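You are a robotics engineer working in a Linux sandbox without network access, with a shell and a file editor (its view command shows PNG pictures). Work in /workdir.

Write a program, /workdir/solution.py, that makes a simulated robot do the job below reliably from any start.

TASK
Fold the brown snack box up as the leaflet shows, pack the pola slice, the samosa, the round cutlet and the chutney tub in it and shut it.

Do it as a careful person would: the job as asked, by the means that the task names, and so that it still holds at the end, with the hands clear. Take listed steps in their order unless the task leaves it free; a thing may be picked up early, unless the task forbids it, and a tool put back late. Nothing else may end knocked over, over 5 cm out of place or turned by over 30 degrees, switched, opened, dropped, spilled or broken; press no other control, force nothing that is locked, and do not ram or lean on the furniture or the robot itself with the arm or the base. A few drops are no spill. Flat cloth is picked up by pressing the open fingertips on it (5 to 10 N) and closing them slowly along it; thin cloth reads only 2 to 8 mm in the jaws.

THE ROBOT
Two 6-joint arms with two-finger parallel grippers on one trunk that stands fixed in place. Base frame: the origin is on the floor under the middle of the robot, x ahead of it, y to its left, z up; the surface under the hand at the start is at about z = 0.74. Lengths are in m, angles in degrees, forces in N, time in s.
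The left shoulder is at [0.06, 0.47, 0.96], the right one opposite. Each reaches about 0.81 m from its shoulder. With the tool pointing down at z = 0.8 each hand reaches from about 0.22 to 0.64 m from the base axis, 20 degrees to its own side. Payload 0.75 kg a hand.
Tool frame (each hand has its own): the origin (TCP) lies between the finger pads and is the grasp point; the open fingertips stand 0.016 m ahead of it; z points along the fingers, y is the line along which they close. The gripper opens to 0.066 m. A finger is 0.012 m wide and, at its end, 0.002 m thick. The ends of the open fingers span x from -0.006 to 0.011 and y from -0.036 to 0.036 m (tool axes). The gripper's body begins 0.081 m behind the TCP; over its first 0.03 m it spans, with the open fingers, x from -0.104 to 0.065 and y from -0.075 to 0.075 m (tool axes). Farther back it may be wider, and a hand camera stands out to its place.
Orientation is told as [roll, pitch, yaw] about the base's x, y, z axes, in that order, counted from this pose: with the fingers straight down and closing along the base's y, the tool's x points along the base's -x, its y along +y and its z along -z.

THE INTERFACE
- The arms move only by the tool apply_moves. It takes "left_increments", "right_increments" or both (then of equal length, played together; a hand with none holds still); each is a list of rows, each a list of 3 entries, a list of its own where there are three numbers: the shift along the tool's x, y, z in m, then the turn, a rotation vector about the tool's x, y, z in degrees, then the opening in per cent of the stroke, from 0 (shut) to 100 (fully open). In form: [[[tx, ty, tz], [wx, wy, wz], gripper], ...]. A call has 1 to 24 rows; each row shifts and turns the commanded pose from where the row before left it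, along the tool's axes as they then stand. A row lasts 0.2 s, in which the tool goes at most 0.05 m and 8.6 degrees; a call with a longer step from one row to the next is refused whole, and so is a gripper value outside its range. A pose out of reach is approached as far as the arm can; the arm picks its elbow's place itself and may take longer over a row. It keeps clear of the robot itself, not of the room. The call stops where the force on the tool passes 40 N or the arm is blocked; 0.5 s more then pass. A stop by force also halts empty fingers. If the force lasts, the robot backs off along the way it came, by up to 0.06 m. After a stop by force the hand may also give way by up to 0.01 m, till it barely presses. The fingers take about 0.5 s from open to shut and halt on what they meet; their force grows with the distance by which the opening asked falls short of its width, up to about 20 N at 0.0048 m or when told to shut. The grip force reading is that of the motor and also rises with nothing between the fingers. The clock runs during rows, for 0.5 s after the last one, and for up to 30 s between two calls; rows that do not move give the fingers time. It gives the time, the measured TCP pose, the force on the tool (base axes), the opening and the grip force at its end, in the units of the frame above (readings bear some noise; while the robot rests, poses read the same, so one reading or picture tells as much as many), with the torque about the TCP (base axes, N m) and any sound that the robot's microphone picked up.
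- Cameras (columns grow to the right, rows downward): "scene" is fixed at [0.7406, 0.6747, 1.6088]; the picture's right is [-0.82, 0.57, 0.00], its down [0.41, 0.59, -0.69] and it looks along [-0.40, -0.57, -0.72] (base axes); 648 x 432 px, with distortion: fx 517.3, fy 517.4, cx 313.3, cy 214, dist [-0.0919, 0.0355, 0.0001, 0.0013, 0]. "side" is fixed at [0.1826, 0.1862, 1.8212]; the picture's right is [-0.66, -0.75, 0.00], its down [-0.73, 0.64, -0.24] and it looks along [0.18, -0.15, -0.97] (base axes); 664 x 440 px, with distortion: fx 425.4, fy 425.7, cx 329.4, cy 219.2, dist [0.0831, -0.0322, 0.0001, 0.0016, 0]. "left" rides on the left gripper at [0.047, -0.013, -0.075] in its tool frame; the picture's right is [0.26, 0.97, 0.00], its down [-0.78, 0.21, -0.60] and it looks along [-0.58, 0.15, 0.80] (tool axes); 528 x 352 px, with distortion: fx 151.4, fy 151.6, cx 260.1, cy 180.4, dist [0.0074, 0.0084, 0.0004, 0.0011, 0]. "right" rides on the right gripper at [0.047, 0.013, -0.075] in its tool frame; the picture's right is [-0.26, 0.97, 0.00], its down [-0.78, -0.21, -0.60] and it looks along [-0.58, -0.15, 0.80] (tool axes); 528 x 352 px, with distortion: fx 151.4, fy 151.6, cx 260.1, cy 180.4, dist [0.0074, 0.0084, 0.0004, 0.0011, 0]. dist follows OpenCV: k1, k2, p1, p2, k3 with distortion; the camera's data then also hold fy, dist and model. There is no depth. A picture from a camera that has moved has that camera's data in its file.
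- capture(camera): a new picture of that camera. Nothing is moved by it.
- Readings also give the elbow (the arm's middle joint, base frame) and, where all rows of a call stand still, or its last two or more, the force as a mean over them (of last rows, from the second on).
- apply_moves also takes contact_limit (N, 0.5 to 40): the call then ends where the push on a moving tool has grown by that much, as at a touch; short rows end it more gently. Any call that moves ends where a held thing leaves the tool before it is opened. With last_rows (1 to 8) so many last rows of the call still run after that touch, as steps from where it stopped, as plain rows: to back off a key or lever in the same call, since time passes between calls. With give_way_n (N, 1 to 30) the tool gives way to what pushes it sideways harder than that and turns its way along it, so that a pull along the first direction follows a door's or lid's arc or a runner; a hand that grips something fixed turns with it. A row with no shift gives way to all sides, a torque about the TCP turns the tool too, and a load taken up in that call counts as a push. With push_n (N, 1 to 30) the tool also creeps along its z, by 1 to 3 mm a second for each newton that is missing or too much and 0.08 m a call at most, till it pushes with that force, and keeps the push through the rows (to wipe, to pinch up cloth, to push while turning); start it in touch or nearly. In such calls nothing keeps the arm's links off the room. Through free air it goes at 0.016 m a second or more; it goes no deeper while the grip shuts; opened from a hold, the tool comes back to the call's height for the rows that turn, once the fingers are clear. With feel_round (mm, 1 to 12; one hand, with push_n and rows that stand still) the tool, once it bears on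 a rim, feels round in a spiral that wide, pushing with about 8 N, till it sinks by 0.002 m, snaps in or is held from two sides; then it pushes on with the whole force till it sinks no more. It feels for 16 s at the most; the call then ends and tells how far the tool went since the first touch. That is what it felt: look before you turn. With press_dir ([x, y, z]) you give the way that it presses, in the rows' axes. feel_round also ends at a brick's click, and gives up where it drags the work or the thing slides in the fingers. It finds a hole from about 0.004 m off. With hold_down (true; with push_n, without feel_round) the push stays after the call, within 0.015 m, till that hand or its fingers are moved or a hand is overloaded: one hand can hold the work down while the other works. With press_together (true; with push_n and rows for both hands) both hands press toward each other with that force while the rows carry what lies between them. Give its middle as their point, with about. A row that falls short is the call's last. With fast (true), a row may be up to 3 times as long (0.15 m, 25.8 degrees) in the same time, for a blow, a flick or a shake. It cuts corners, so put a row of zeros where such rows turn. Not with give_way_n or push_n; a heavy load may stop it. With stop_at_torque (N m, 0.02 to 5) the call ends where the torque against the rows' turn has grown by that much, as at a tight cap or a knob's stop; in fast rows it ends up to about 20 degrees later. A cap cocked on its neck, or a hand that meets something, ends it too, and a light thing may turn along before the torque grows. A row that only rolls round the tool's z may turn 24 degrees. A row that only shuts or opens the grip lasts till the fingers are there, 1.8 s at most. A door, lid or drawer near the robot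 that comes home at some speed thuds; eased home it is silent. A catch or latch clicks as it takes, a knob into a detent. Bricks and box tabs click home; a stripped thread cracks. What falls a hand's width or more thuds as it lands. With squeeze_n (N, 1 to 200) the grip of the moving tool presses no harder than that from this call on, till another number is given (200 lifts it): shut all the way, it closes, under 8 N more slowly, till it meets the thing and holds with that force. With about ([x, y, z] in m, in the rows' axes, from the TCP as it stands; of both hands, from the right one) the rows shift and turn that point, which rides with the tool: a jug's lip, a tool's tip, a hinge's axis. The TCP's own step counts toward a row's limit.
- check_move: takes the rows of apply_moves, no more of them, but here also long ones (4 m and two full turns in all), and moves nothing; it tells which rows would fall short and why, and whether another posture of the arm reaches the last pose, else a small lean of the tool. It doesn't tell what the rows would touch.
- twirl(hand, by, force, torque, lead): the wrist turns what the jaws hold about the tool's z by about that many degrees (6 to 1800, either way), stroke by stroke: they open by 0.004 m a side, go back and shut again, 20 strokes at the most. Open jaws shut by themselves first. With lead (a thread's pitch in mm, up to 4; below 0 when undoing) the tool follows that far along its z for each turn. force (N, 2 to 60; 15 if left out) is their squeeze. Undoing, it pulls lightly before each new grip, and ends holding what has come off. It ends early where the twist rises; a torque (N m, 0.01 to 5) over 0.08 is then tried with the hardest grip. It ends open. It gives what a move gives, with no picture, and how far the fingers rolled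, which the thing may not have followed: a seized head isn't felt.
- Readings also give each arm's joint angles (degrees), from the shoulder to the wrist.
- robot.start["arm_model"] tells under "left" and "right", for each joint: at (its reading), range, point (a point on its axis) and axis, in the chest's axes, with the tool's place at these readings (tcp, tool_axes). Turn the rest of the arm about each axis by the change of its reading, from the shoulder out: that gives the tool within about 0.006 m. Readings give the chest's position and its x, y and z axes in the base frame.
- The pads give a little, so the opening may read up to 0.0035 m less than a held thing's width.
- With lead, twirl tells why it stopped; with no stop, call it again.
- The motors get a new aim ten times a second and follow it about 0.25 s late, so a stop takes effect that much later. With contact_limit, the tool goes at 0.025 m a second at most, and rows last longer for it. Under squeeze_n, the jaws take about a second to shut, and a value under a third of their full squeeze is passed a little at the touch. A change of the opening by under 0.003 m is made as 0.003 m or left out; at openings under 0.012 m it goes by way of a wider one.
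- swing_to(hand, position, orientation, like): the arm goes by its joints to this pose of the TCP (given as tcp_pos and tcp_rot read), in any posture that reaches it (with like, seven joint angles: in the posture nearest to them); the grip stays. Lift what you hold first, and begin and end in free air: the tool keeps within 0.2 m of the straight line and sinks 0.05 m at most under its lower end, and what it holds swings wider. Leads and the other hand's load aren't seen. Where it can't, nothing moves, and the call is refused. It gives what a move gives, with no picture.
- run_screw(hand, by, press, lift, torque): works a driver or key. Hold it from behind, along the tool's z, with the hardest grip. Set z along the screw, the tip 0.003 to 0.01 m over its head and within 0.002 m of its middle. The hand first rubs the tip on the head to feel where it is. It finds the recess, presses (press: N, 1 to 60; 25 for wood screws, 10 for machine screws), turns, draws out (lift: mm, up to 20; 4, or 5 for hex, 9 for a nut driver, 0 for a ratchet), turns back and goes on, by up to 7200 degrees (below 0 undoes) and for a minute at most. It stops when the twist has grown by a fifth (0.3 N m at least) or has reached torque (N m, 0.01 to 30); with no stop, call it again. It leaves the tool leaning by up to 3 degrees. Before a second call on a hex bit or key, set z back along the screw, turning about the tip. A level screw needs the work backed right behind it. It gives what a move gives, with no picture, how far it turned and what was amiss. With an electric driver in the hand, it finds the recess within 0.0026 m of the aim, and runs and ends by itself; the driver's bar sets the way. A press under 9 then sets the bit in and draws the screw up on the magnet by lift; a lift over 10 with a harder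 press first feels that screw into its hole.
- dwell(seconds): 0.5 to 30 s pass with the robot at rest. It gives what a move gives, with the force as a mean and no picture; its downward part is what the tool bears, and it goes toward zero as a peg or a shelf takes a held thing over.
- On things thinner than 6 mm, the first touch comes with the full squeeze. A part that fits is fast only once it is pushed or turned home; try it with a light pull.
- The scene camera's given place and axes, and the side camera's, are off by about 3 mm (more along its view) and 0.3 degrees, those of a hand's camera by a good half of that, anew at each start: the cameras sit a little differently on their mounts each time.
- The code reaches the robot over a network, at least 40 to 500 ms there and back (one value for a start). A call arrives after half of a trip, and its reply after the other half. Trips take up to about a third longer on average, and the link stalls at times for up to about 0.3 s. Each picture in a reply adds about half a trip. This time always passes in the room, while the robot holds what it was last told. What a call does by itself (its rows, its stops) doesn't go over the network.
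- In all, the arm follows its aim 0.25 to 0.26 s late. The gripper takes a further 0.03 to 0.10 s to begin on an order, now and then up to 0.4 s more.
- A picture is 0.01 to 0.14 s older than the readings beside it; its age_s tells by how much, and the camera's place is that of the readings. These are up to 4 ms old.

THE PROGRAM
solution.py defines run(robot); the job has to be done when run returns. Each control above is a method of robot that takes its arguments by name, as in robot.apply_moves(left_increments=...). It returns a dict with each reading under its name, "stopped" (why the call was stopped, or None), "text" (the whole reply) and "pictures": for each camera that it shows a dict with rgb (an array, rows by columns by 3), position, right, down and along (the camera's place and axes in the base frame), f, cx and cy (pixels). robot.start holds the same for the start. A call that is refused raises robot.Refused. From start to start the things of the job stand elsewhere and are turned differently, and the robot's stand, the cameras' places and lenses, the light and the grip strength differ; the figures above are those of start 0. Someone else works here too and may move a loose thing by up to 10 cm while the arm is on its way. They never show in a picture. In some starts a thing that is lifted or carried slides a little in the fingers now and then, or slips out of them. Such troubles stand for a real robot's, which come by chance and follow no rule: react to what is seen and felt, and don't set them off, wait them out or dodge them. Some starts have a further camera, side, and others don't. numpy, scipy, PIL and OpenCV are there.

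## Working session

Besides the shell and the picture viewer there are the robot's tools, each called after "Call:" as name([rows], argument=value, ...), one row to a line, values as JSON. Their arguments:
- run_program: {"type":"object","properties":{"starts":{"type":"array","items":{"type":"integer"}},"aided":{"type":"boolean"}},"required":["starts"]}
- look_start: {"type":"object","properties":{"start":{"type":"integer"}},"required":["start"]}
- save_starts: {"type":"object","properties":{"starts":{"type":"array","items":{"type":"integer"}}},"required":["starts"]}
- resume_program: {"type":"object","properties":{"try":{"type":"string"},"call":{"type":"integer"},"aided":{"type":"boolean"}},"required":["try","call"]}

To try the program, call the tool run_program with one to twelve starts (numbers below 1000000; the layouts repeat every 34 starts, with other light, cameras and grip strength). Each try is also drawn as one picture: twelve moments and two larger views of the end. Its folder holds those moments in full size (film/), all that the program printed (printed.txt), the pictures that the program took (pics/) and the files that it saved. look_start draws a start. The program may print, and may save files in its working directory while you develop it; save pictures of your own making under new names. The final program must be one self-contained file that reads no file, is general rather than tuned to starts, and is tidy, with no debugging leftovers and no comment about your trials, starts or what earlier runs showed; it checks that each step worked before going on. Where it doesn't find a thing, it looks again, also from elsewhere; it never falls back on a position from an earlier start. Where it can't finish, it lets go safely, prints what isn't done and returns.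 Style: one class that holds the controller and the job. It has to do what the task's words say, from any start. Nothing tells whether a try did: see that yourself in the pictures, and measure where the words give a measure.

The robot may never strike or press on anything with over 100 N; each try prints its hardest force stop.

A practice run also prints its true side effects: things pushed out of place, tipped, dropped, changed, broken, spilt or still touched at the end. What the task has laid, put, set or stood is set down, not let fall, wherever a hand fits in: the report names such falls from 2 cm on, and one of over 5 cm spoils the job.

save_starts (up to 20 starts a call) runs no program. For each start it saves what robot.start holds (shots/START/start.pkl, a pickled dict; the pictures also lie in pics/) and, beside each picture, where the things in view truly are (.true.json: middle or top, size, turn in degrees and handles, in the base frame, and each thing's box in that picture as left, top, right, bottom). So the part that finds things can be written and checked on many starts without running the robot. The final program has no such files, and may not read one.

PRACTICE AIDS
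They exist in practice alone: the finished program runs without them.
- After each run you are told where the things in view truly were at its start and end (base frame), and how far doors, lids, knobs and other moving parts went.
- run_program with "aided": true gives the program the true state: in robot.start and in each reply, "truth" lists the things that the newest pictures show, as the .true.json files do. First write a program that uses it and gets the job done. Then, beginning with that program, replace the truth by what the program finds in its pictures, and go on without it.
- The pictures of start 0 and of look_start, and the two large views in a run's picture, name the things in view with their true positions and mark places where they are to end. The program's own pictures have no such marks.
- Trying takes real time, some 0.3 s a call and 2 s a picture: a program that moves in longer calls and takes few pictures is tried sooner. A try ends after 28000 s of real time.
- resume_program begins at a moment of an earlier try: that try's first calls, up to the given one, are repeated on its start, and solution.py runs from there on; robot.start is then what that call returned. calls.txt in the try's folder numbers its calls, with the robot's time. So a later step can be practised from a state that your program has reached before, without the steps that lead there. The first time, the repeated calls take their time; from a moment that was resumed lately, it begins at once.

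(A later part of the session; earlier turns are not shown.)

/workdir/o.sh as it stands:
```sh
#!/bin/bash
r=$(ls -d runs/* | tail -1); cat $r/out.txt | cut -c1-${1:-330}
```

```bash
cd /workdir && ./o.sh 170; cat $(ls -d runs/* | tail -1)/printed.txt | tail -3
```

```text
== raising the sides
 24 place sides [0.395  0.35   0.7415] 0.000 now 0.620 l 6,27,99 e 1,1,-1 F 3,-2,0 o 65.9 T=282,41,-21
 26 FIT 113 0.81 d -2,0 0.3 
 32 FIT 375 0.77 d -2,0 0.3 
 32 place sides [0.395  0.35   0.7415] 0.000 now 0.304 l 2,39,110 e 1,-1,0 F 0,-1,-3 o 65.9 T=331,168,-21
 34 FIT 117 0.86 d -2,0 0.3 
 40 FIT 375 0.76 d -2,0 -0.3 
 40 place sides [0.395  0.35   0.7415] 0.000 now 0.078 l 3,47,108 e 2,0,-1 F 1,0,-2 o 65.9 T=376,290,-21
 42 FIT 112 0.84 d -1,0 -0.3 
 48 FIT 354 0.77 d -2,1 -0.4 
 48 place sides [0.395  0.35   0.7415] 0.000 now 0.000 l -1,54,109 e 1,1,0 F 0,0,-2 o 65.9 T=400,346,-21
 51 FIT 129 0.80 d -1,0 -0.4 
 57 touch -0.07 (-1, -10) 37 35 l 121,71,15 e 1,0,-2 F 0,0,13 o 50.4 T=401,346,-21
 58 pinch l 121,71,15 e 1,0,-3 F 1,1,29 o 50.0 
 59 rock l 99,71,25 e -7,0,-7 F 5,1,10 o 33.8 fs=5 T=398,349,-23
 61 off l 122,71,85 e 2,0,1 F 0,1,-2 o 65.7 T=396,350,-23
 62 FIT 106 0.84 d -2,0 -0.1 fs=8/5
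 65 FIT 130 0.83 d -1,-1 -0.0 
 70 touch -0.07 (-1, -10) 37 33 l 120,70,15 e 0,-1,-3 F -1,0,15 o 50.4 T=397,349,-23
 71 pinch l 121,70,14 e 1,-1,-3 F -1,1,28 o 49.6 
 72 rock l 101,70,28 e -4,-1,-3 F 6,2,14 o 43.9 fs=45 T=391,357,-26
 74 off l 119,71,83 e -1,0,-1 F 1,1,-3 o 65.7 fs=18 T=389,358,-26
 75 FIT 97 0.87 d -1,0 -0.1 fs=16/18
 78 FIT 109 0.78 d -1,0 -0.2 
 81 touch -0.035 (-1, -10) 37 23 l 120,36,15 e 1,0,-3 F -3,1,9 o 48.3 T=392,356,-26
 82 pinch l 121,36,15 e 1,0,-3 F 1,0,23 o 47.3 
 83 rock l 102,35,29 e -2,-1,-2 F 3,-1,10 o 37.8 fs=62 T=389,359,-27
 85 off l 120,36,84 e 0,0,0 F 0,1,-3 o 65.5 fs=26 T=386,361,-27
 86 FIT 89 0.77 d -2,0 -0.5 fs=27/26
 89 FIT 113 0.78 d -2,1 -0.6 
 92 anchor 18 (-1, -10) 33 24 l 113,36,15 e 0,1,-3 F 3,2,18 o 65.5 
 94 curl 44,11,56 32 l 104,36,22 e 0,0,-2 F 5,0,10 o 52.9 fs=44 T=385,362,-27
 95 curl 68,27,50 34 l 94,36,27 e 0,0,-2 F 9,1,18 o 47.9 fs=67 T=384,362,-27
 96 curl 91,33,38 33 l 87,35,26 e 1,-1,-1 F 8,0,22 o 38.4 fs=64 T=372,370,-29
 97 curl 115,33,19 21 l 87,35,26 e 9,-1,4 F 11,1,30 o 38.0 fs=65 T=371,371,-29
100 off l 106,35,82 e 2,-1,-2 F 0,0,-2 o 65.9 fs=34 T=368,372,-29
101 FIT 85 0.82 d 0,-1 0.4 fs=42/34!
104 FIT 118 0.83 d -1,0 0.1 fs=37/34
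109 anchor 22 (-1, -10) 33 26 l 107,37,16 e -1,1,-2 F 2,1,16 o 65.9 
111 curl 61,13,52 32 l 94,36,23 e -2,1,-1 F 5,1,13 o 49.1 fs=64
112 curl 91,30,41 38 l 81,36,25 e -2,0,-2 F 7,1,13 o 36.7 fs=94 T=367,373,-29
113 curl 115,33,23 29 l 74,36,20 e -2,0,-3 F 5,0,28 o 19.7 fs=117
114 curl 138,33,16 26 l 72,36,19 e 0,0,-1 F 6,1,20 o 14.5 fs=129
117 off l 102,34,86 e 2,-1,1 F 0,0,-2 o 65.9 fs=74 T=364,374,-29
118 FIT 84 0.91 d -1,0 0.0 fs=75/74
118 place sides [0.41   0.355  0.7415] 0.000 now 0.136 l 107,35,86 e 2,-1,1 F 0,0,-2 o 65.9 
120 FIT 105 0.78 d 0,0 -0.2 
121 grip far side 0 (-1, 0) l 98,2,40 e -1,-1,0 F -1,-1,7 o 2.3 fs=88 T=365,375,-30
124 FIT 92 0.76 d 0,1 -0.2 
124 place sides [0.41   0.355  0.7415] 0.000 now 0.000 l 99,2,90 e 1,-2,0 F 0,-1,-2 o 40.1 fs=74 T=411,355,-1
127 FIT 70 0.64 d -1,3 -0.8 
130 anchor 45 (1, 10) 33 24 l 80,-1,24 e 0,0,-2 F 1,1,17 o 65.1 
   !! 132 apply_moves stopped in row 2 (left hand): the force on the tool passed its limit at 40 N (the readings []
132 TROUBLE the left arm was stopped l 78,-1,24 e 0,0,0 F -2,0,7 o 60.3 fs=79
140 FIT 351 0.79 d -1,0 -0.4 fs=76/74
140 place sides [0.41   0.355  0.7415] 0.000 now 0.000 l 3,1,198 e 2,-1,-2 F -3,2,0 o 65.1 fs=74
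143 FIT 69 0.62 d 0,3 -0.8 
148 anchor 45 (1, 10) 33 25 l 80,0,24 e -1,1,-2 F 1,1,17 o 64.7 
150 curl 95,23,55 32 l 69,0,27 e -1,1,-1 F 8,-1,11 o 53.6 fs=96 T=410,355,-1
151 curl 117,33,41 31 l 58,-1,26 e -2,0,-2 F 7,0,17 o 38.9 fs=121
152 curl 140,33,31 26 l 55,-1,23 e -1,0,-2 F 6,0,22 o 29.4 fs=138 ffe=-6 fbe=-6
153 curl 162,33,18 24 l 54,-1,22 e 3,0,1 F 9,0,19 o 17.8 fs=143 ffe=-14 fbe=-15 T=403,358,-3
156 off l 77,-4,86 e 0,-3,1 F 0,-1,-2 o 65.9 fs=84 ffe=-5 fbe=-6 T=398,357,-3
159 FIT 287 0.75 d -1,0 -0.1 fs=83/84 ffe=0/-5! fbe=0/-6!
159 place sides [0.41   0.355  0.7415] 0.000 now 0.000 l 91,-1,86 e 0,-3,1 F 0,-1,-2 o 65.9 
164 FIT 286 0.71 d -1,0 -0.1 ffe=0/-5! fbe=0/-6!
164 place sides [0.41   0.355  0.7415] 0.000 now 0.000 l 84,-4,83 e 0,-3,0 F -2,1,2 o 65.9 
167 FIT 90 0.71 d -1,0 -0.2 ffe=0/-5! fbe=0/-6!
171 touch 0.0 (-1, 0) 42 19 l -122,-3,17 e -2,0,0 F -1,-3,29 o 49.8 T=395,357,-3
172 pinch l -122,-3,17 e -2,0,0 F -2,-1,27 o 49.3 
173 rock l -105,-2,31 e -2,1,-1 F -5,0,10 o 43.9 ns=45 T=396,357,-3
175 off l -119,-3,84 e 1,0,0 F 0,0,-3 o 65.9 ns=18
178 FIT 342 0.79 d -1,0 -0.3 ns=19/18 ffe=0/-5! fbe=0/-6!
181 FIT 80 0.70 d -1,0 -0.4 ffe=0/-5! fbe=0/-6!
187 touch 0.0 (-1, 0) 42 13 l -118,-4,18 e 1,-1,0 F -7,1,19 o 47.5 T=394,356,-3
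188 pinch l -118,-4,17 e 1,-1,0 F -7,1,22 o 47.0 T=395,356,-3
189 rock l -100,-3,34 e 2,0,3 F -1,-1,16 o 31.7 ns=70
191 off l -118,-1,84 e 2,2,0 F -1,0,-2 o 65.9 ns=31 T=398,357,-3
194 FIT 332 0.79 d -1,1 -0.4 ns=33/31 ffe=0/-5! fbe=0/-6!
197 FIT 82 0.73 d -1,1 -0.5 ffe=0/-5! fbe=0/-6!
201 anchor 21 (-1, 0) 33 20 l -111,-2,18 e -1,1,0 F -2,-2,22 o 65.7 
203 curl 57,13,53 20 l -100,-1,25 e -2,2,0 F -3,1,21 o 54.0 ns=51
204 curl 86,32,43 21 l -90,-1,27 e -4,2,-1 F -6,2,18 o 40.1 ns=81
205 curl 115,33,21 17 l -83,-1,21 e -7,2,-1 F -10,2,21 o 17.8 ns=107 T=399,357,-3
206 curl 139,33,15 13 l -81,-1,20 e -8,2,-1 F -11,1,21 o 13.4 ns=113 T=400,357,-3
209 off l -99,-3,85 e 2,0,1 F 0,0,-3 o 65.7 ns=64 T=409,357,-3
212 FIT 320 0.82 d -1,0 -0.2 ns=66/64 ffe=0/-5! fbe=0/-6!
212 place sides [0.41   0.355  0.7415] 0.000 now 0.000 l -110,-2,85 e 2,0,1 F 0,0,-3 o 65.7 
215 FIT 80 0.73 d -3,0 0.4 ffe=0/-5! fbe=0/-6!
220 anchor 42 (-1, 0) 33 18 l -86,-3,22 e -1,0,-1 F -1,0,24 o 65.3 
222 curl 91,21,53 18 l -75,-2,27 e -1,1,0 F -4,1,21 o 51.9 ns=88 T=408,357,-3
223 curl 115,33,40 14 l -65,-2,26 e -2,1,-1 F -6,2,21 o 35.9 ns=114
224 curl 138,33,29 13 l -63,-2,23 e -4,1,-1 F -6,0,17 o 25.8 ns=130
225 curl 162,33,17 8 l -63,-2,23 e -10,1,2 F -11,1,23 o 16.8 ns=140 nfe=-6 nbe=-6
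228 off l -79,-4,85 e 1,-1,0 F 0,0,-2 o 65.5 ns=82 nfe=-1 nbe=-1 T=416,357,-3
231 FIT 316 0.77 d -1,0 0.1 ns=83/82 ffe=0/-5! fbe=0/-6!
231 place sides [0.415  0.355  0.7415] 0.000 now 0.000 l -88,-4,85 e 1,-1,0 F 0,0,-2 o 65.5 
234 FIT 71 0.69 d -2,0 0.2 ffe=0/-5! fbe=0/-6!
dump 234 step 2 real 184s
== turning the ears in
234 place sides [0.415  0.355  0.7415] 0.000 now 0.000 l -85,-3,81 e -1,0,-2 F -1,0,2 o 65.5 
237 FIT 154 0.75 d -1,-1 0.3 ffe=-5/-5 fbe=0/-6!
238 grip (1, 0) l 101,-142,38 e -1,-2,-2 F 1,-1,5 o 1.9 fs=86 T=415,357,-3
240 ear 153 l 77,-60,40 e -2,1,-2 F -3,1,3 o 1.9 fs=88 ffe=153 T=415,356,-3
244 FIT 69 0.79 d 0,0 -0.0 fs=89/85 ffe=88/88 fbe=0/-6!
244 place sides [0.415  0.355  0.7415] 0.000 now 0.000 l 59,-98,95 e 0,0,2 F 0,0,-2 o 65.7 fs=85 ffe=88 T=414,357,-3
246 FIT 121 0.73 d -1,-1 -0.1 nfe=0/-1 fbe=0/-6!
247 grip (1, 0) l -100,-145,39 e -1,2,-2 F 0,0,4 o 1.9 ns=86 T=413,357,-3
249 ear 153 l -78,-54,41 e -2,1,-1 F 2,-1,-3 o 1.9 nfe=152 T=410,361,-3
253 FIT 113 0.68 d -1,-1 0.0 nfe=84/87 fbe=0/-6!
255 FIT 91 0.70 d -1,-1 0.0 nfe=87/87 fbe=0/-6!
256 grip (1, 0) l -50,-101,41 e -1,0,-2 F 1,0,5 o 1.9 ns=82 nfe=87 T=413,360,-2
258 ear 160 l -84,-51,40 e -1,2,-1 F 3,-1,-3 o 1.9 front=1 back=-2 ns=84 nfe=136 T=363,394,22 tilt=1
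264 FIT 320 0.73 d -1,-1 -0.0 nfe=84/72! fbe=0/-6!
264 place sides [0.41   0.355  0.7415] 0.000 now 0.339 l -53,-115,94 e 0,0,0 F -1,0,-2 o 65.9 back=0 ns=82 nfe=72 T=363,395,22 tilt=0
266 FIT 76 0.70 d -3,-2 0.5 nfe=83/72! fbe=0/-6!
267 grip near side 0 (-1, -10) l -99,3,37 e -2,3,-3 F 0,1,1 o 2.1 ns=89 T=359,393,22
270 FIT 93 0.71 d -4,-1 -0.0 ns=88/82! nfe=83/72! fbe=0/-6!
270 place sides [0.41   0.35   0.7415] 0.000 now 0.025 l -93,-5,91 e 0,0,2 F 1,1,-3 o 40.1 ns=82 T=410,353,1
272 FIT 81 0.66 d -3,-1 -0.2 nfe=82/72! fbe=0/-6!
273 grip near side 0 (-1, 0) l -98,-1,38 e -1,2,-2 F 1,1,2 o 2.1 ns=90 T=405,353,1
276 FIT 80 0.68 d -5,0 0.2 ns=89/82! nfe=81/72! fbe=0/-6!
276 place sides [0.41   0.35   0.7415] 0.000 now 0.046 l -91,-3,90 e 1,-1,1 F 0,0,-3 o 40.1 ns=82 T=409,351,1
278 FIT 59 0.65 d -4,-1 0.2 ns=87/82 nfe=79/72! fbe=0/-6!
279 grip near side 0 (-1, 0) l -99,-2,38 e -2,1,-2 F 1,-1,2 o 2.1 front=0 ns=90 T=402,351,1
282 FIT 82 0.70 d -5,-1 0.5 ns=89/82! nfe=78/72! fbe=0/-6!
282 place sides [0.41   0.35   0.7415] 0.000 now 0.000 l -91,-3,91 e 0,-1,2 F 0,1,-2 o 40.1 ns=82 T=409,350,0
284 FIT 91 0.73 d -2,1 -0.4 ns=88/82! nfe=78/72! fs=86/84 fbe=-6/-6
285 grip (-1, 0) l 102,139,41 e -2,-1,0 F -1,0,4 o 1.9 fs=86 fbe=-7 T=406,350,0
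287 ear 162 l 85,58,42 e 0,0,1 F -4,2,5 o 1.9 fbe=156 T=416,340,5
291 FIT 61 0.72 d -2,1 -1.1 ns=88/82! nfe=78/72! fbe=90/90
291 place sides [0.41   0.34   0.7415] 0.000 now 0.013 l 63,99,94 e 1,0,1 F 1,0,-2 o 65.7 fs=85 fbe=90 T=414,339,6
293 FIT 85 0.72 d -4,1 -1.1 nfe=78/72! nbe=-3/-1
294 grip (-1, 0) l -104,147,40 e -3,0,-1 F 1,1,3 o 1.9 ns=86 nbe=-3 T=409,338,5 tilt=1
296 ear 162 l -84,51,43 e 0,-1,1 F 3,-1,-2 o 1.9 ns=88 nbe=157 T=401,331,0 tilt=0
300 FIT 119 0.74 d -1,0 -0.1 nfe=78/72! nbe=90/90 fs=88/85
dump 300 step 3 real 265s
== creasing the front wall
300 place sides [0.4    0.33   0.7415] 0.000 now 0.000 l -46,95,97 e 2,-1,3 F 1,1,-2 o 65.7 ns=83 nbe=90 T=399,331,0
303 FIT 100 0.84 d 0,-1 -0.1 nfe=72/72
309 touch 0.0 (-1, 0) 42 28 l 2,-175,17 e -1,1,-1 F -1,0,19 o 55.4 top=1
310 pinch l 2,-175,17 e -1,1,-1 F 1,-2,28 o 55.0 
311 rock l -1,-155,27 e -4,3,-7 F 4,-4,15 o 38.9 top=-1 inner=8 T=399,338,-1
313 off l 2,-174,84 e -1,-1,0 F 1,1,-2 o 65.7 T=399,342,-1
316 FIT 318 0.80 d -2,0 -0.1 top=0/-1 inner=6/8 fs=83/85 ffe=91/87
319 FIT 91 0.83 d -1,0 0.0 ffe=91/87
322 touch 0.0 (-1, 0) 42 28 l 4,-179,17 e 1,-3,-1 F 1,1,20 o 54.6 top=0 T=399,339,-1
323 pinch l 4,-178,17 e 1,-2,-1 F 1,1,28 o 53.6 
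324 rock l 0,-158,30 e -3,-1,-4 F 2,-3,19 o 42.8 top=6 inner=47 T=399,346,-2
326 off l 2,-176,85 e -1,-3,0 F 1,0,-3 o 65.5 top=0 inner=20 T=399,348,-2
329 FIT 315 0.79 d -2,1 -0.7 top=3/-0 inner=14/20! ffe=91/87
332 FIT 73 0.78 d -1,0 -0.7 inner=14/20! ffe=91/87
335 touch 0.0 (-1, 0) 42 20 l 4,-177,17 e 1,-2,0 F 0,0,12 o 53.8 T=399,345,-2
336 pinch l 4,-176,17 e 1,-2,0 F -1,1,21 o 51.4 
337 rock l 0,-155,32 e -3,1,-1 F -1,2,19 o 30.7 top=3 inner=69 ffe=86 nbe=89 T=399,352,-4
339 off l 3,-174,85 e 0,-1,1 F 0,1,-2 o 65.9 top=0 inner=32 T=399,358,-4
342 FIT 285 0.76 d -1,0 0.2 top=5/-0! inner=26/32! ffe=92/86!
345 FIT 72 0.72 d 0,0 0.2 top=4/-0 inner=26/32! ffe=92/86!
349 anchor 14 (-1, 0) 33 23 l 5,-171,17 e 2,-2,0 F 0,0,19 o 65.9 T=399,357,-3
351 curl 45,12,56 30 l 3,-159,23 e 0,1,-1 F 5,-4,11 o 51.9 top=5 inner=49 T=399,358,-4
352 curl 68,30,51 28 l 3,-150,28 e 0,0,-1 F 4,-3,23 o 47.5 top=11 inner=66
353 curl 91,33,36 27 l 3,-143,25 e 0,-1,-1 F 4,-3,21 o 33.0 inner=88
354 curl 115,33,16 24 l 2,-137,20 e -1,-4,-1 F 6,-6,19 o 14.3 top=8 inner=117
357 off l 4,-161,85 e 1,0,1 F 0,0,-3 o 65.9 top=1 inner=66 fbe=89 T=400,364,-4
360 FIT 268 0.73 d -1,1 0.2 top=27/1! inner=42/66! ffe=92/86!
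360 place sides [0.41   0.355  0.7415] 0.000 now 0.000 l 5,-167,85 e 1,0,1 F 0,0,-3 o 65.9 
363 FIT 70 0.70 d -1,0 0.5 top=28/1! inner=42/66! ffe=87/86
369 anchor 38 (-1, 0) 33 23 l 1,-142,21 e -2,1,-1 F 1,-1,19 o 65.9 
371 curl 82,15,55 30 l 0,-133,25 e -3,1,-1 F 4,-4,12 o 52.9 top=4 inner=87
372 curl 105,30,44 26 l 0,-122,26 e -3,2,-1 F 4,-3,24 o 40.5 top=8 inner=112 T=400,363,-4
373 curl 127,33,31 22 l 0,-115,24 e -3,1,-1 F 3,-3,22 o 29.8 top=10 inner=132 nfe=74
374 curl 150,33,21 19 l 0,-112,21 e -3,0,-1 F 2,-3,19 o 17.8 inner=152 nfe=81
377 off l 3,-136,87 e 0,1,2 F 0,1,-2 o 65.9 top=2 inner=88 T=401,367,-4
380 FIT 273 0.68 d -1,0 0.2 top=35/2! inner=56/88! nfe=78/81
380 place sides [0.41   0.355  0.7415] 0.000 now 0.000 l 3,-140,87 e 0,1,2 F 0,1,-2 o 65.9 
383 FIT 48 0.60 d -1,0 0.7 top=34/2! inner=55/88!
389 anchor 45 (-1, 0) 33 20 l 3,-131,26 e 0,1,-1 F 0,1,22 o 65.1 
391 curl 100,26,53 20 l 3,-121,28 e 0,0,-1 F 2,-1,20 o 49.8 front=2 top=4 inner=108 T=401,366,-4
392 curl 122,33,39 16 l 2,-113,26 e -1,-1,-1 F 4,-3,20 o 35.1 front=0 top=7 inner=133 T=400,365,-4
393 curl 145,33,28 15 l 2,-110,23 e -1,-2,-1 F 1,-2,18 o 27.3 inner=146
394 curl 161,33,18 14 l 2,-106,20 e -1,-3,-1 F 0,-1,18 o 15.8 top=13 inner=155 nfe=82 T=400,364,-4
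397 off l 4,-131,83 e 1,-1,-1 F 1,0,-3 o 65.9 top=2 inner=92 T=400,368,-3
400 FIT 279 0.69 d -1,0 -0.6 top=37/2! inner=58/92! fbe=82/89!
400 place sides [0.41   0.355  0.7415] 0.000 now 0.000 l 6,-132,83 e 1,-1,-1 F 1,0,-3 o 65.9 
403 FIT 66 0.67 d -1,-1 -0.2 top=36/2! inner=57/92! fbe=82/89!
409 anchor 45 (-1, 0) 33 27 l 1,-129,28 e -2,1,0 F 0,-1,15 o 65.1 
411 curl 104,29,51 26 l 1,-118,28 e -2,1,-1 F 3,-3,22 o 49.6 top=2 inner=111
412 curl 127,33,37 22 l 1,-111,26 e -2,0,-1 F 3,-4,21 o 35.1 top=6 inner=134 T=400,367,-4
413 curl 144,33,29 19 l 0,-108,23 e -3,0,-1 F 2,-3,19 o 25.0 inner=149 T=399,366,-4
414 curl 161,33,18 19 l 0,-105,20 e -3,-1,-1 F 2,-3,17 o 15.5 top=13 inner=155
417 off l 2,-129,88 e -1,1,3 F -1,0,-2 o 65.5 top=2 inner=93 T=401,371,-4
420 FIT 268 0.68 d -1,0 0.2 top=38/2! inner=58/93! fbe=81/89!
420 place sides [0.41   0.355  0.7415] 0.000 now 0.000 l 3,-133,87 e -1,1,3 F -1,0,-2 o 65.5 
423 FIT 73 0.71 d -2,-2 0.4 top=36/2! inner=58/93! fbe=81/89!
426 anchor 45 (-1, 0) 33 25 l 3,-130,28 e 0,1,-1 F 2,-1,17 o 64.5 
428 curl 105,30,50 26 l 2,-118,28 e -1,1,-1 F 6,-4,19 o 46.2 top=4 inner=114 T=400,370,-4
429 curl 128,33,36 23 l 1,-112,26 e -2,-1,-1 F 4,-4,19 o 34.7 top=6 inner=132 T=399,370,-4
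430 curl 144,33,28 20 l 1,-109,24 e -2,-1,-1 F 4,-3,20 o 27.5 inner=144
431 curl 161,33,18 20 l 0,-106,20 e -3,-2,-1 F 4,-5,16 o 16.0 top=11 inner=155 T=399,371,-4
434 off l 4,-131,84 e 1,0,0 F 0,0,-3 o 65.9 top=2 inner=93 T=400,376,-4
437 FIT 269 0.68 d -1,0 0.2 top=38/2! inner=58/93! fbe=81/88!
437 place sides [0.41   0.355  0.7415] 0.000 now 0.016 l 6,-137,84 e 1,0,0 F 0,0,-3 o 65.9 
439 FIT 70 0.66 d -2,-1 0.1 top=41/2! inner=61/93! fbe=85/88
440 grip near side 0 (-1, 0) l -99,-2,39 e -2,1,0 F 1,1,2 o 2.3 ns=89 T=396,376,-4
443 FIT 65 0.73 d -1,0 0.1 top=41/1! inner=61/93!
443 place sides [0.41   0.355  0.7415] 0.000 now 0.000 l -95,-6,92 e 0,-3,2 F 0,-1,-4 o 40.1 ns=83 T=409,356,0
446 FIT 92 0.76 d -2,-2 0.3 top=37/1! inner=58/93!
451 anchor 45 (-1, 0) 33 27 l 4,-132,28 e 1,-1,-1 F -1,1,15 o 65.1 
453 curl 105,30,50 23 l 3,-121,29 e 0,-2,-1 F 5,-5,21 o 49.1 inner=108 T=409,355,0
454 curl 128,33,36 22 l 3,-113,25 e 0,-2,-1 F 5,-5,17 o 33.0 top=6 inner=133
455 curl 145,33,28 20 l 2,-110,23 e -1,-3,-1 F 6,-4,18 o 24.8 top=7 inner=146
456 curl 161,33,18 20 l 2,-107,20 e -1,-4,-1 F 5,-5,16 o 15.5 top=11 inner=155 T=408,355,0
459 off l 3,-131,84 e 0,-1,-1 F -1,0,-3 o 65.9 top=2 inner=93 T=409,361,0
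462 FIT 285 0.73 d -1,-1 -0.4 top=37/2! inner=58/93! fbe=83/88!
462 place sides [0.41   0.355  0.7415] 0.000 now 0.000 l 5,-137,84 e 0,-1,-1 F -1,0,-3 o 65.9 
465 FIT 92 0.74 d -2,-2 -0.2 top=37/2! inner=58/93! fbe=83/88!
470 anchor 45 (-1, 0) 33 25 l 1,-130,28 e -2,1,0 F 2,0,17 o 65.3 
472 curl 105,30,50 21 l 0,-119,28 e -3,0,-2 F 3,-2,22 o 46.2 top=3 inner=114 T=409,359,0
473 curl 128,33,36 17 l 0,-113,26 e -3,-2,-1 F 2,-2,20 o 34.9 top=6 inner=132 T=408,358,0
< truncated lines 220-224 >
...he top does not stay up l 3,-136,86 e 0,-1,1 F 0,0,-2 o 65.9 
    fold_flap < crease_flange < attempt
487 FIT 333 0.73 d -2,-1 -0.5 top=39/2! inner=60/93! fbe=87/88
490 FIT 94 0.77 d -2,-2 -0.2 top=37/2! inner=58/93!
496 anchor 45 (-1, 0) 33 25 l 4,-131,29 e 2,-1,0 F -1,0,17 o 65.1 
498 curl 105,30,50 21 l 3,-119,28 e 0,0,-1 F 4,-3,20 o 46.2 top=3 inner=112 T=409,364,0
499 curl 128,33,36 20 l 2,-113,25 e -1,-2,-1 F 5,-4,17 o 33.4 top=5 inner=133 T=409,363,0
500 curl 145,33,28 20 l 2,-110,23 e -1,-2,-1 F 6,-4,16 o 25.2 top=7 inner=145
501 curl 161,33,18 20 l 2,-107,21 e -1,-3,-1 F 5,-6,16 o 15.5 top=11 inner=155 T=408,364,0
504 off l 4,-131,84 e 1,-1,0 F 1,1,-3 o 65.9 top=2 inner=93 T=409,370,0
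507 FIT 284 0.73 d -1,0 -0.6 top=37/2! inner=58/93! fs=83/84 fbe=83/88!
507 place sides [0.41   0.355  0.7415] 0.000 now 0.000 l 6,-138,84 e 1,-1,0 F 1,1,-3 o 65.9 
510 FIT 90 0.73 d -1,-2 -0.3 top=36/2! inner=58/93! fbe=83/88!
513 anchor 45 (-1, 0) 33 24 l 3,-130,28 e 0,1,-1 F 2,-1,18 o 64.9 
515 curl 105,30,50 20 l 2,-118,28 e -1,0,-1 F 3,-1,21 o 46.2 top=3 inner=113 T=409,369,0
516 curl 128,33,36 19 l 2,-113,26 e -1,-2,0 F 4,-4,17 o 35.1 top=6 inner=131
517 curl 145,33,28 19 l 2,-110,23 e -1,-2,-1 F 6,-5,16 o 25.2 top=7 inner=146
518 curl 161,33,18 18 l 2,-106,21 e -1,-3,-1 F 4,-4,16 o 15.5 top=11 inner=155 T=408,369,-1
521 off l 4,-130,85 e 1,0,1 F 0,0,-3 o 65.9 top=2 inner=93 T=410,374,0
524 FIT 287 0.73 d -2,0 -0.7 top=37/2! inner=58/93! fbe=82/88!
524 place sides [0.41   0.355  0.7415] 0.000 now 0.000 l 4,-136,85 e 1,0,1 F 0,0,-3 o 65.9 
527 FIT 87 0.73 d -2,-2 -0.5 top=37/2! inner=58/93! fbe=82/88!
534 anchor 45 (-1, 0) 33 21 l 0,-131,28 e -3,0,-1 F -2,0,21 o 64.9 
536 curl 105,30,50 17 l 0,-120,28 e -3,-1,-1 F 0,-1,20 o 46.4 top=3 inner=113 T=410,372,0
537 curl 128,33,36 15 l 0,-113,25 e -3,-2,-1 F 3,-4,19 o 33.0 top=4 inner=136
538 curl 145,33,28 16 l 0,-110,23 e -3,-3,-1 F 2,-4,14 o 24.4 top=7 inner=147
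539 curl 161,33,18 17 l 0,-108,21 e -3,-5,-1 F 2,-4,15 o 15.5 top=11 inner=155
542 off l 3,-131,85 e 0,-1,0 F 0,0,-2 o 65.9 top=2 inner=93 T=412,378,-1
545 FIT 276 0.70 d -2,-1 0.2 top=38/2! inner=58/93! fbe=82/88!
545 place sides [0.41   0.355  0.7415] 0.000 now 0.006 l 1,-136,85 e 0,-1,0 F 0,0,-2 o 65.9 
548 FIT 96 0.78 d -2,-2 0.3 top=37/2! inner=58/93! fbe=82/88!
554 anchor 45 (-1, 0) 33 25 l 5,-130,29 e 2,0,0 F -2,0,17 o 64.9 
556 curl 105,30,50 23 l 3,-119,28 e 0,-1,-1 F 6,-4,18 o 46.0 top=3 inner=114 T=411,376,-1
557 curl 128,33,36 21 l 3,-114,26 e 0,-3,0 F 6,-5,19 o 35.1 top=6 inner=131
558 curl 145,33,28 20 l 2,-110,23 e -1,-2,-1 F 6,-5,17 o 24.8 top=7 inner=147 T=410,376,-1
559 curl 161,33,18 20 l 2,-107,21 e -1,-3,-1 F 5,-5,16 o 15.8 top=11 inner=155
562 off l 4,-131,84 e 1,-1,0 F -1,-1,-3 o 65.9 top=2 inner=93 T=411,382,-1
565 FIT 283 0.73 d -2,-1 0.1 top=37/2! inner=58/93! fbe=82/88!
565 place sides [0.41   0.355  0.7415] 0.000 now 0.043 l 5,-136,84 e 1,-1,0 F -1,-1,-3 o 65.9 
567 FIT 68 0.66 d -1,-2 0.2 top=40/2! inner=61/93! fbe=87/88
568 grip near side 0 (-1, 0) l -100,-2,38 e -2,1,-2 F 0,1,3 o 2.1 ns=90 T=407,381,-1
571 FIT 65 0.70 d -1,-1 0.2 top=41/2! inner=62/93!
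571 place sides [0.41   0.355  0.7415] 0.000 now 0.000 l -96,-4,91 e 0,0,2 F 0,1,-3 o 40.1 ns=83 T=410,357,0
574 FIT 88 0.76 d -1,-2 0.5 top=36/2! inner=58/93!
580 anchor 45 (-1, 0) 33 21 l 2,-131,29 e -1,0,0 F 1,1,21 o 65.1 
582 curl 105,30,50 17 l 1,-120,29 e -2,-2,-1 F 2,-3,21 o 46.6 top=3 inner=112 T=410,355,0
583 curl 128,33,36 15 l 1,-114,25 e -2,-3,-1 F 3,-2,19 o 32.5 top=6 inner=134
584 curl 145,33,28 15 l 1,-111,23 e -2,-4,-1 F 2,-5,16 o 25.4 inner=146
585 curl 161,33,18 15 l 1,-109,21 e -2,-5,-1 F 2,-4,16 o 16.2 top=10 inner=155
588 off l 4,-132,83 e 1,-2,-1 F -1,1,-4 o 65.9 top=2 inner=93 T=411,361,0
591 FIT 289 0.74 d -1,-1 -0.2 top=37/2! inner=58/93!
591 place sides [0.41   0.355  0.7415] 0.000 now 0.000 l 4,-136,83 e 1,-2,-1 F -1,1,-4 o 65.9 
594 FIT 92 0.76 d -1,-2 -0.0 top=36/2! inner=58/93!
601 anchor 45 (-1, 0) 33 21 l 3,-129,29 e 0,1,0 F 3,2,21 o 65.3 
603 curl 105,30,50 20 l 1,-118,28 e -2,0,-1 F 4,-1,18 o 46.8 top=3 inner=112 T=410,359,0
604 curl 128,33,36 20 l 1,-113,25 e -2,-2,-1 F 4,-4,16 o 33.0 top=6 inner=134
605 curl 144,33,28 17 l 1,-110,23 e -2,-2,-1 F 3,-5,19 o 25.0 inner=148
606 curl 161,33,18 18 l 1,-107,21 e -2,-3,-1 F 4,-4,15 o 15.8 top=11 inner=155
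609 off l 3,-132,85 e 0,-2,1 F 2,0,-2 o 65.9 top=2 inner=93 T=411,364,0
612 FIT 279 0.73 d -1,0 -0.4 top=38/2! inner=58/93! fbe=82/88!
612 place sides [0.41   0.355  0.7415] 0.000 now 0.000 l 4,-137,85 e 0,-2,1 F 2,0,-2 o 65.9 
615 FIT 86 0.74 d -2,-2 -0.1 top=37/2! inner=58/93! fbe=82/88!
622 anchor 45 (-1, 0) 33 18 l 2,-128,29 e -1,2,0 F -2,3,24 o 64.9 
624 curl 105,30,50 12 l 2,-118,29 e -1,0,0 F 0,0,23 o 49.1 top=2 inner=112 T=411,363,0
625 curl 128,33,36 10 l 2,-112,26 e -1,-1,0 F 0,0,18 o 35.3 top=6 inner=133 T=411,361,0
626 curl 145,33,28 12 l 2,-109,23 e -1,-2,-1 F 1,-2,13 o 25.0 top=7 inner=148
627 curl 161,33,18 14 l 1,-107,21 e -2,-4,0 F 4,-3,14 o 16.0 top=12 inner=155
630 off l 2,-130,83 e -1,0,-1 F 0,0,-2 o 65.5 top=2 inner=93 T=412,364,0
633 FIT 292 0.75 d -1,0 -0.5 top=38/2! inner=58/93! fbe=81/88!
633 place sides [0.41   0.355  0.7415] 0.000 now 0.000 l 1,-132,84 e -1,0,-1 F 0,0,-2 o 65.5 
636 FIT 93 0.77 d -1,-2 -0.3 top=37/2! inner=58/93! fbe=81/88!
643 anchor 45 (-1, 0) 33 23 l 2,-128,28 e -1,2,-1 F -1,0,19 o 64.7 
645 curl 105,30,50 16 l 1,-118,29 e -2,1,0 F 1,0,24 o 49.1 inner=111 T=412,363,0
646 curl 128,33,36 14 l 1,-111,25 e -2,0,-1 F 0,0,20 o 33.4 top=6 inner=137 T=412,362,0
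647 curl 145,33,28 15 l 1,-108,23 e -2,-1,-1 F 2,-2,14 o 25.2 top=7 inner=148
648 curl 161,33,18 17 l 1,-106,21 e -2,-3,0 F 3,-3,14 o 16.4 top=11 inner=155 T=411,362,0
651 off l 4,-130,84 e 1,0,0 F 0,0,-2 o 65.5 top=2 inner=93 T=413,367,-1
654 FIT 283 0.72 d -1,-1 0.1 top=38/2! inner=58/93! fbe=81/88!
654 place sides [0.41   0.355  0.7415] 0.000 now 0.000 l 4,-134,84 e 1,0,0 F 0,0,-2 o 65.5 
657 FIT 92 0.76 d -1,-2 0.4 top=37/2! inner=58/93! fbe=81/88!
661 anchor 45 (-1, 0) 33 26 l 5,-131,29 e 2,0,0 F -1,-1,16 o 64.7 
663 curl 105,30,50 23 l 3,-119,28 e 0,-1,-1 F 5,-3,20 o 46.0 top=3 inner=112 T=413,366,-1
664 curl 128,33,36 21 l 3,-113,26 e 0,-2,0 F 7,-5,19 o 35.5 top=5 inner=130 T=412,366,-1
665 curl 145,33,28 20 l 3,-111,24 e 0,-3,0 F 5,-4,17 o 27.3 top=6 inner=144
666 curl 161,33,18 19 l 1,-106,20 e -2,-3,-1 F 3,-4,18 o 15.3 top=12 inner=155 T=411,366,-1
669 off l 4,-130,84 e 1,0,0 F 0,1,-2 o 65.9 top=2 inner=93 T=412,371,-1
672 FIT 273 0.70 d -1,-1 -0.3 top=37/2! inner=58/93! fbe=81/88!
672 place sides [0.41   0.355  0.7415] 0.000 now 0.000 l 6,-135,84 e 1,0,0 F 0,1,-2 o 65.9 
675 FIT 100 0.78 d -1,-2 -0.1 top=37/2! inner=58/93! fbe=81/88!
682 anchor 45 (-1, 0) 33 20 l 2,-130,29 e -1,1,0 F -2,0,22 o 65.1 
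684 curl 105,30,50 15 l 3,-120,29 e 0,-1,0 F 1,-1,22 o 48.9 inner=110 T=412,369,-1
685 curl 128,33,36 14 l 2,-113,25 e -1,-2,-1 F 2,-2,18 o 33.0 top=6 inner=134 T=412,368,-1
686 curl 145,33,28 13 l 2,-111,23 e -1,-3,-1 F 2,-4,17 o 24.1 top=7 inner=147
687 curl 161,33,18 13 l 2,-108,21 e -1,-5,-1 F 3,-5,16 o 15.5 top=11 inner=155 T=412,369,-1
690 off l 3,-131,83 e 0,-1,-2 F 0,0,-2 o 65.7 top=2 inner=93 T=413,374,-1
693 FIT 276 0.70 d -1,0 -0.2 top=37/2! inner=58/93! fbe=82/88!
693 TROUBLE the top does not stay up l 3,-136,83 e 0,-1,-2 F 0,0,-2 o 65.7 
    fold_flap < crease_flange < attempt
699 FIT 327 0.75 d -1,-1 -0.3 top=39/2! inner=60/93! fbe=87/88
699 place sides [0.41   0.355  0.7415] 0.000 now 0.000 l 3,2,199 e 3,2,-1 F -3,1,0 o 65.7 
702 FIT 98 0.80 d -1,-2 -0.1 top=36/2! inner=58/93!
707 anchor 45 (-1, 0) 33 23 l 5,-130,29 e 2,0,0 F -3,1,19 o 65.1 
709 curl 105,30,50 20 l 5,-119,29 e 2,-1,0 F 5,-2,20 o 49.3 inner=109 T=413,373,-1
710 curl 128,33,36 18 l 4,-113,25 e 1,-2,-1 F 6,-3,18 o 33.0 top=6 inner=134
711 curl 144,33,28 19 l 4,-110,23 e 1,-2,-1 F 5,-4,16 o 23.9 top=7 inner=147
712 curl 161,33,18 18 l 3,-107,21 e 0,-4,-1 F 5,-3,17 o 15.8 top=11 inner=155 T=412,373,-1
715 off l 3,-131,87 e 0,-1,2 F 1,0,-3 o 65.9 top=2 inner=93 T=412,379,-1
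718 FIT 280 0.73 d -1,-1 -0.4 top=37/2! inner=58/93! fs=82/84
718 place sides [0.41   0.355  0.7415] 0.000 now 0.001 l 4,-138,87 e 0,-1,2 F 1,0,-3 o 65.9 
721 FIT 96 0.75 d -1,-2 -0.2 top=37/2! inner=58/93!
727 anchor 45 (-1, 0) 33 22 l 2,-129,29 e -1,1,0 F -1,0,20 o 64.9 T=413,379,-1
729 curl 105,30,50 20 l 1,-119,29 e -2,0,-1 F 3,-2,18 o 46.6 top=3 inner=113 T=413,377,-1
730 curl 128,33,36 14 l 1,-112,25 e -2,-1,-1 F 2,-4,23 o 32.8 top=5 inner=138 T=412,376,-1
731 curl 145,33,28 13 l 1,-109,23 e -2,-2,-1 F 0,0,17 o 25.0 top=7 inner=148
732 curl 161,33,18 15 l 1,-107,21 e -2,-4,0 F 2,-3,14 o 15.5 top=12 inner=155
735 off l 3,-131,84 e 0,-1,0 F 0,1,-2 o 65.5 top=2 inner=93 T=414,381,-1
738 FIT 282 0.73 d -1,-1 -0.7 top=38/2! inner=58/93!
738 place sides [0.415  0.355  0.7415] 0.000 now 0.008 l 2,-135,84 e 0,-1,0 F 0,1,-2 o 65.5 
741 FIT 101 0.79 d -1,-2 -0.5 top=36/2! inner=58/93!
748 anchor 45 (-1, 0) 33 25 l 5,-131,29 e 2,0,0 F -1,0,17 o 64.7 
750 curl 105,30,50 22 l 4,-119,29 e 1,-1,-1 F 6,-4,19 o 46.6 top=3 inner=112 T=414,380,-1
751 curl 128,33,36 20 l 3,-113,25 e 0,-2,-1 F 7,-4,19 o 33.0 top=6 inner=134 T=413,379,-2
752 curl 145,33,28 19 l 3,-110,23 e 0,-2,-1 F 6,-4,18 o 24.8 inner=147
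753 curl 161,33,18 18 l 2,-107,21 e -1,-3,-1 F 5,-3,17 o 15.3 top=12 inner=155 T=413,380,-2
756 off l 3,-131,84 e 0,-1,0 F 0,-1,-2 o 65.9 top=2 inner=93 T=414,385,-2
759 FIT 277 0.73 d -2,-1 0.1 top=37/2! inner=58/93!
759 place sides [0.41   0.355  0.7415] 0.000 now 0.047 l 4,-136,84 e 0,-1,0 F 0,-1,-2 o 65.9 
761 FIT 68 0.67 d -2,-1 0.3 top=40/2! inner=61/93!
762 grip near side 0 (-1, 0) l -101,-1,36 e -4,2,-3 F 1,0,3 o 2.1 ns=90 T=408,385,-2
765 FIT 64 0.66 d -1,-1 0.3 top=41/1! inner=62/93!
765 place sides [0.41   0.355  0.7415] 0.000 now 0.000 l -94,-3,90 e 1,0,0 F 1,-1,-2 o 40.1 ns=83 T=409,356,0
768 FIT 93 0.76 d -1,-2 0.2 top=35/1! inner=57/93!
771 anchor 45 (-1, 0) 33 23 l 2,-130,28 e -1,1,0 F 0,-1,19 o 64.9 
773 curl 104,29,51 20 l 2,-119,28 e -1,0,-1 F 1,-1,23 o 47.0 top=3 inner=112 T=409,355,0
774 curl 127,33,37 16 l 2,-113,26 e -1,-2,0 F 2,-1,21 o 35.7 top=6 inner=130 T=409,354,0
775 curl 144,33,29 15 l 2,-110,23 e -1,-2,-1 F 2,-1,17 o 25.2 top=7 inner=146
776 curl 161,33,19 15 l 2,-108,21 e -1,-4,0 F 3,-2,17 o 15.8 top=11 inner=155 T=409,355,0
779 off l 3,-130,84 e 0,0,-1 F 0,1,-3 o 65.9 top=2 inner=93 T=410,360,0
782 FIT 293 0.73 d -1,-1 -0.0 top=38/2! inner=58/93!
782 place sides [0.41   0.355  0.7415] 0.000 now 0.000 l 2,-135,84 e 0,0,-1 F 0,1,-3 o 65.9 
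785 FIT 85 0.75 d -1,-2 0.3 top=36/2! inner=58/93!
790 anchor 45 (-1, 0) 33 26 l 5,-131,29 e 2,-1,0 F -3,0,16 o 65.1 
792 curl 105,30,50 21 l 4,-118,28 e 1,0,-1 F 3,-2,22 o 46.0 top=3 inner=113 T=409,359,0
793 curl 128,33,36 18 l 3,-113,26 e 0,-2,0 F 3,-3,20 o 34.7 top=5 inner=130
794 curl 145,33,28 15 l 4,-109,23 e 1,-2,-1 F 2,-3,20 o 25.2 inner=147
795 curl 161,33,18 16 l 3,-107,21 e 0,-3,0 F 3,-3,14 o 16.4 top=10 inner=155
798 off l 5,-129,85 e 2,1,0 F 0,0,-3 o 65.9 top=2 inner=93 T=410,364,0
801 FIT 288 0.73 d -1,-1 -0.2 top=37/2! inner=58/93! fbe=82/88!
801 place sides [0.41   0.355  0.7415] 0.000 now 0.000 l 5,-135,85 e 2,1,0 F 0,0,-3 o 65.9 
804 FIT 89 0.76 d -1,-2 0.1 top=37/2! inner=58/93! fbe=82/88!
809 anchor 45 (-1, 0) 33 23 l 4,-131,29 e 1,-1,0 F -1,4,19 o 65.5 
811 curl 105,30,50 18 l 3,-121,29 e 0,-3,0 F 2,-2,22 o 49.1 inner=108 T=410,362,0
812 curl 128,33,36 18 l 3,-114,26 e 0,-3,-1 F 3,-3,16 o 32.8 top=6 inner=133
813 curl 145,33,28 18 l 3,-112,24 e 0,-4,-1 F 3,-3,16 o 25.0 top=7 inner=145
814 curl 161,33,18 17 l 3,-108,21 e 0,-5,0 F 4,-5,18 o 15.8 top=10 inner=155
817 off l 1,-133,84 e -2,-2,0 F -1,0,-3 o 65.9 top=2 inner=93 T=410,368,0
820 FIT 296 0.76 d -1,-1 -0.3 top=38/2! inner=58/93! fbe=81/88!
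820 place sides [0.41   0.355  0.7415] 0.000 now 0.000 l 2,-138,84 e -2,-3,0 F -1,-1,-3 o 65.9 
823 FIT 95 0.76 d -1,-3 -0.2 top=37/2! inner=58/93! fbe=81/88!
829 anchor 45 (-1, 0) 33 23 l 6,-131,29 e 3,-1,0 F -3,2,19 o 65.5 
831 curl 105,30,50 20 l 5,-120,29 e 2,-2,0 F 5,-4,19 o 49.1 inner=108 T=410,366,0
832 curl 128,33,36 19 l 5,-114,26 e 2,-3,0 F 3,-3,18 o 35.5 top=5 inner=129
833 curl 145,33,28 18 l 4,-110,24 e 1,-3,-1 F 5,-4,17 o 25.2 inner=147
834 curl 161,33,18 17 l 3,-108,21 e 0,-4,-1 F 4,-4,17 o 16.0 top=10 inner=155 T=409,366,0
837 off l 3,-131,86 e 0,-1,1 F 1,0,-2 o 65.5 top=2 inner=93 T=409,372,0
840 FIT 293 0.73 d -1,-1 -0.5 top=38/2! inner=58/93! fbe=81/88!
840 place sides [0.41   0.355  0.7415] 0.000 now 0.000 l 5,-137,86 e 0,-1,1 F 1,0,-2 o 65.5 
843 FIT 92 0.75 d -1,-3 -0.3 top=37/2! inner=58/93! fbe=81/88!
846 anchor 45 (-1, 0) 33 20 l 4,-129,29 e 1,1,0 F -1,1,22 o 64.7 
848 curl 105,30,50 16 l 3,-119,29 e 0,0,0 F 2,0,21 o 49.3 inner=110 T=409,371,0
849 curl 128,33,36 17 l 3,-113,25 e 0,-2,-1 F 4,-3,15 o 32.8 top=6 inner=134 T=409,370,0
850 curl 145,33,28 19 l 3,-111,24 e 0,-3,-1 F 4,-5,14 o 25.4 inner=145
851 curl 161,33,18 18 l 2,-107,21 e -1,-4,-1 F 3,-3,17 o 15.5 top=11 inner=155
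854 off l 4,-131,85 e 1,-1,0 F 1,0,-3 o 65.7 top=2 inner=93 T=410,375,0
857 FIT 289 0.73 d -1,0 -0.5 top=37/2! inner=58/93! fbe=82/88!
857 place sides [0.41   0.355  0.7415] 0.000 now 0.000 l 5,-136,85 e 1,-1,0 F 1,0,-3 o 65.7 
860 FIT 96 0.76 d -1,-2 -0.3 top=36/2! inner=58/93! fbe=82/88!
867 anchor 45 (-1, 0) 33 19 l 4,-129,29 e 1,1,0 F 1,2,23 o 65.1 
869 curl 105,30,50 17 l 3,-119,29 e 0,-1,-1 F 2,-1,18 o 47.0 top=3 inner=113 T=409,374,0
870 curl 128,33,36 16 l 2,-113,26 e -1,-2,0 F 4,-2,17 o 35.1 top=6 inner=132 T=409,373,0
871 curl 145,33,28 16 l 2,-110,24 e -1,-2,-1 F 3,-3,16 o 25.4 top=7 inner=146 T=409,374,0
872 curl 161,33,18 17 l 1,-108,21 e -2,-4,0 F 3,-4,15 o 16.4 top=10 inner=155 T=408,374,0
875 off l 3,-130,85 e 0,0,1 F 0,0,-3 o 65.9 top=2 inner=93 T=409,379,0
878 FIT 284 0.73 d -1,-1 -0.5 top=37/2! inner=58/93! fbe=82/88!
878 place sides [0.41   0.355  0.7415] 0.000 now 0.022 l 4,-134,85 e 0,0,1 F 0,0,-3 o 65.9 
880 FIT 69 0.70 d -1,-2 -0.4 top=41/2! inner=61/93!
881 grip near side 0 (-1, 0) l -99,-1,37 e -2,2,-3 F 0,0,4 o 2.1 ns=89 fs=84 T=405,378,0
886 FIT 328 0.78 d -1,-1 0.2 top=39/1! inner=60/93!
886 place sides [0.41   0.355  0.7415] 0.000 now 0.000 l -95,-4,91 e 1,-1,2 F 0,-1,-3 o 40.1 ns=83 T=410,356,0
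889 FIT 91 0.77 d -1,-2 0.4 top=36/1! inner=58/93!
896 anchor 45 (-1, 0) 33 20 l 3,-129,29 e 0,1,0 F 1,0,22 o 65.1 
898 curl 105,30,50 16 l 1,-118,29 e -2,1,-1 F 1,-1,22 o 46.8 top=3 inner=113 T=409,355,0
899 curl 128,33,36 16 l 1,-112,26 e -2,-1,0 F 2,-2,16 o 35.1 top=6 inner=132 T=409,354,0
900 curl 145,33,28 18 l 0,-109,23 e -3,-1,-1 F 2,-3,14 o 24.1 top=7 inner=148
901 curl 161,33,18 16 l 0,-106,21 e -3,-3,-1 F 4,-4,18 o 15.8 top=12 inner=155 T=409,355,0
904 off l 2,-130,85 e -1,0,1 F 0,0,-3 o 65.9 top=2 inner=93 T=411,360,0
907 FIT 297 0.76 d -1,-1 -0.4 top=38/2! inner=58/93!
907 TROUBLE the top does not stay up l 3,-135,85 e -1,0,1 F 0,0,-3 o 65.9 
    fold_flap < crease_flange < attempt
GAVE UP
```

```bash
cd /workdir && awk '/def (crease_top|lift_front)/{p=1} /def (roll_front|shift_box|hold_down)/{p=0} p' src_old/e_fold.py | head -90; grep -h -E "^ *[0-9]+ (crease|lift|off|top|grip|curl|roll|shut|drag)" runs/04[0-4]_start3/out.txt | sed -E 's/ (ns|fs|nfe|ffe|nbe|fbe)=[-0-9./]*//g' | cut -c1-150 | tail -32
```

```text
    def lift_front(self, hand, goal=88):
        """Take the flange by its faces and pull the front wall up with it."""
        crease = crease_frame(self.box, 'front')
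        flange = self.box['front'] + self.box['top'] + self.box['inner']

        def grip(fold, direction, flip, lean, out=0.028, force=0.0):
            point = in_plane(crease, 0.048, 0, fold) + out * turn(crease.axis, direction) @ crease.out
            pose = tip_at(point, jaws_across(crease, direction - 90, flip, lean))
            return pressing(pose, point, force * turn(crease.axis, fold) @ crease.up)

        start = self.box['front']
        style = self.style(hand, lambda *style: [grip(start, flange, *style), grip(goal, 88, *style)])
        if style is None:
            raise Failure('the front wall is out of reach')
        over = grip(start, flange, *style, 0.065)
        self.travel(hand, over['p'], over['R'], 0.04, 0.09)
        self.follow(hand, [grip(start, flange, *style), dict(opening=0, rows=4)], speed=0.08, squeeze_n=200)
        self.trace(hand, f'grip {style}')
        for part in np.array_split(np.linspace(0, 1, 13)[1:], 4):
            self.follow(hand, [grip(start + t * (goal - start), flange + min(2 * t, 1) * (88 - flange), *style,
                                    force=5 - 2 * t) for t in part], speed=0.06)
            self.trace(hand, f'lift {part[-1]:.2f}')
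        self.follow(hand, [grip(fold, 90, *style) for fold in np.linspace(goal, 45, 4)[1:]], speed=0.06)
        self.trace(hand, 'back')
        self.let_go(hand, 0.04, 0.045)
        self.trace(hand, 'off')

    def crease_top(self, hand, depth=-0.001):
        """Clamp the narrow top of the front wall and bend the crease below it."""
        crease, wall = crease_frame(self.box, 'front'), self.box['front']

        def grip(fold, direction, out, flip, lean, opening=CARD, force=0.0):
            point = in_plane(crease, 0.048, 0, fold) + out * turn(crease.axis, direction) @ crease.out
            pose = tip_at(point, jaws_across(crease, direction - 90, flip, lean), flip * min(opening - CARD, 0.04) / 2)
            return pressing(pose, point, force * turn(crease.axis, fold) @ crease.up)

        way = wall + 16
        style = self.style(hand, lambda *style: [grip(wall, way, 0, *style), grip(8, 105, 0.002, *style)])
        if style is None:
            raise Failure('the front wall is out of reach')
        over = grip(wall, way, 0.065, *style, STROKE)
        self.travel(hand, over['p'], over['R'], STROKE, 0.11)
        self.follow(hand, [grip(wall, way, depth, *style, STROKE)], speed=0.08)
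        self.settle(hand)
        self.trace(hand, f'around {style}')
        self.follow(hand, [dict(grip(wall, way, depth, *style, opening), opening=opening)
                           for opening in np.linspace(0.043, CARD, 7)] + [dict(opening=0, rows=3)], squeeze_n=200)
        self.trace(hand, 'clamp')
        for part in np.array_split(np.linspace(0, 1, 13)[1:], 6):
            self.follow(hand, [grip(wall + t * (8 - wall), way + t * (105 - way), depth + 0.002 * t, *style)
                               for t in part], speed=0.05)
            self.trace(hand, f'lower {part[-1]:.2f}')
        self.follow(hand, [dict(rows=12)])
        self.trace(hand, 'dwell')
        self.follow(hand, [grip(30, 100, 0.001, *style)], speed=0.05)
        self.trace(hand, 'back')
        self.let_go(hand, STROKE, 0.065)
        self.trace(hand, 'off')

376 drag20 r -2,-98,26 e -7,-1,-5 F -1,0,13 o 8.6 14 T[0.374, 0.119] 1 front=90.0 top=76.9 inner=103.4
377 drag26 r -2,-98,26 e -7,-1,-5 F -1,0,17 o 8.6 14 T[0.374, 0.119] 1 front=90.0 top=77.3 inner=103.1
378 drag32 r -2,-99,24 e -7,-1,-6 F 2,4,20 o 8.8 15 T[0.374, 0.119] 1 front=90.0 top=78.5 inner=102.0
379 drag38 r -2,-99,22 e -7,-2,-8 F 0,1,22 o 8.9 15 T[0.374, 0.119] 1 front=89.9 top=80.0 inner=100.5
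411 off 46 l -80,246,43 e 0,-1,1 F -1,0,-3 o 65.9 0 T[0.393, 0.118] 2 front=89.5 top=78.7 inner=100.3 nw=18.3
426 off 64 l -79,247,42 e 1,0,0 F -1,0,-2 o 63.7 0 T[0.394, 0.117] 1 front=89.5 top=78.7 inner=100.3 nw=32.6
438 off 130 l -97,247,37 e -1,0,-1 F 1,0,-3 o 33.4 0 T[0.394, 0.117] 2 front=89.5 top=78.7 inner=100.3 nw=64.8
```

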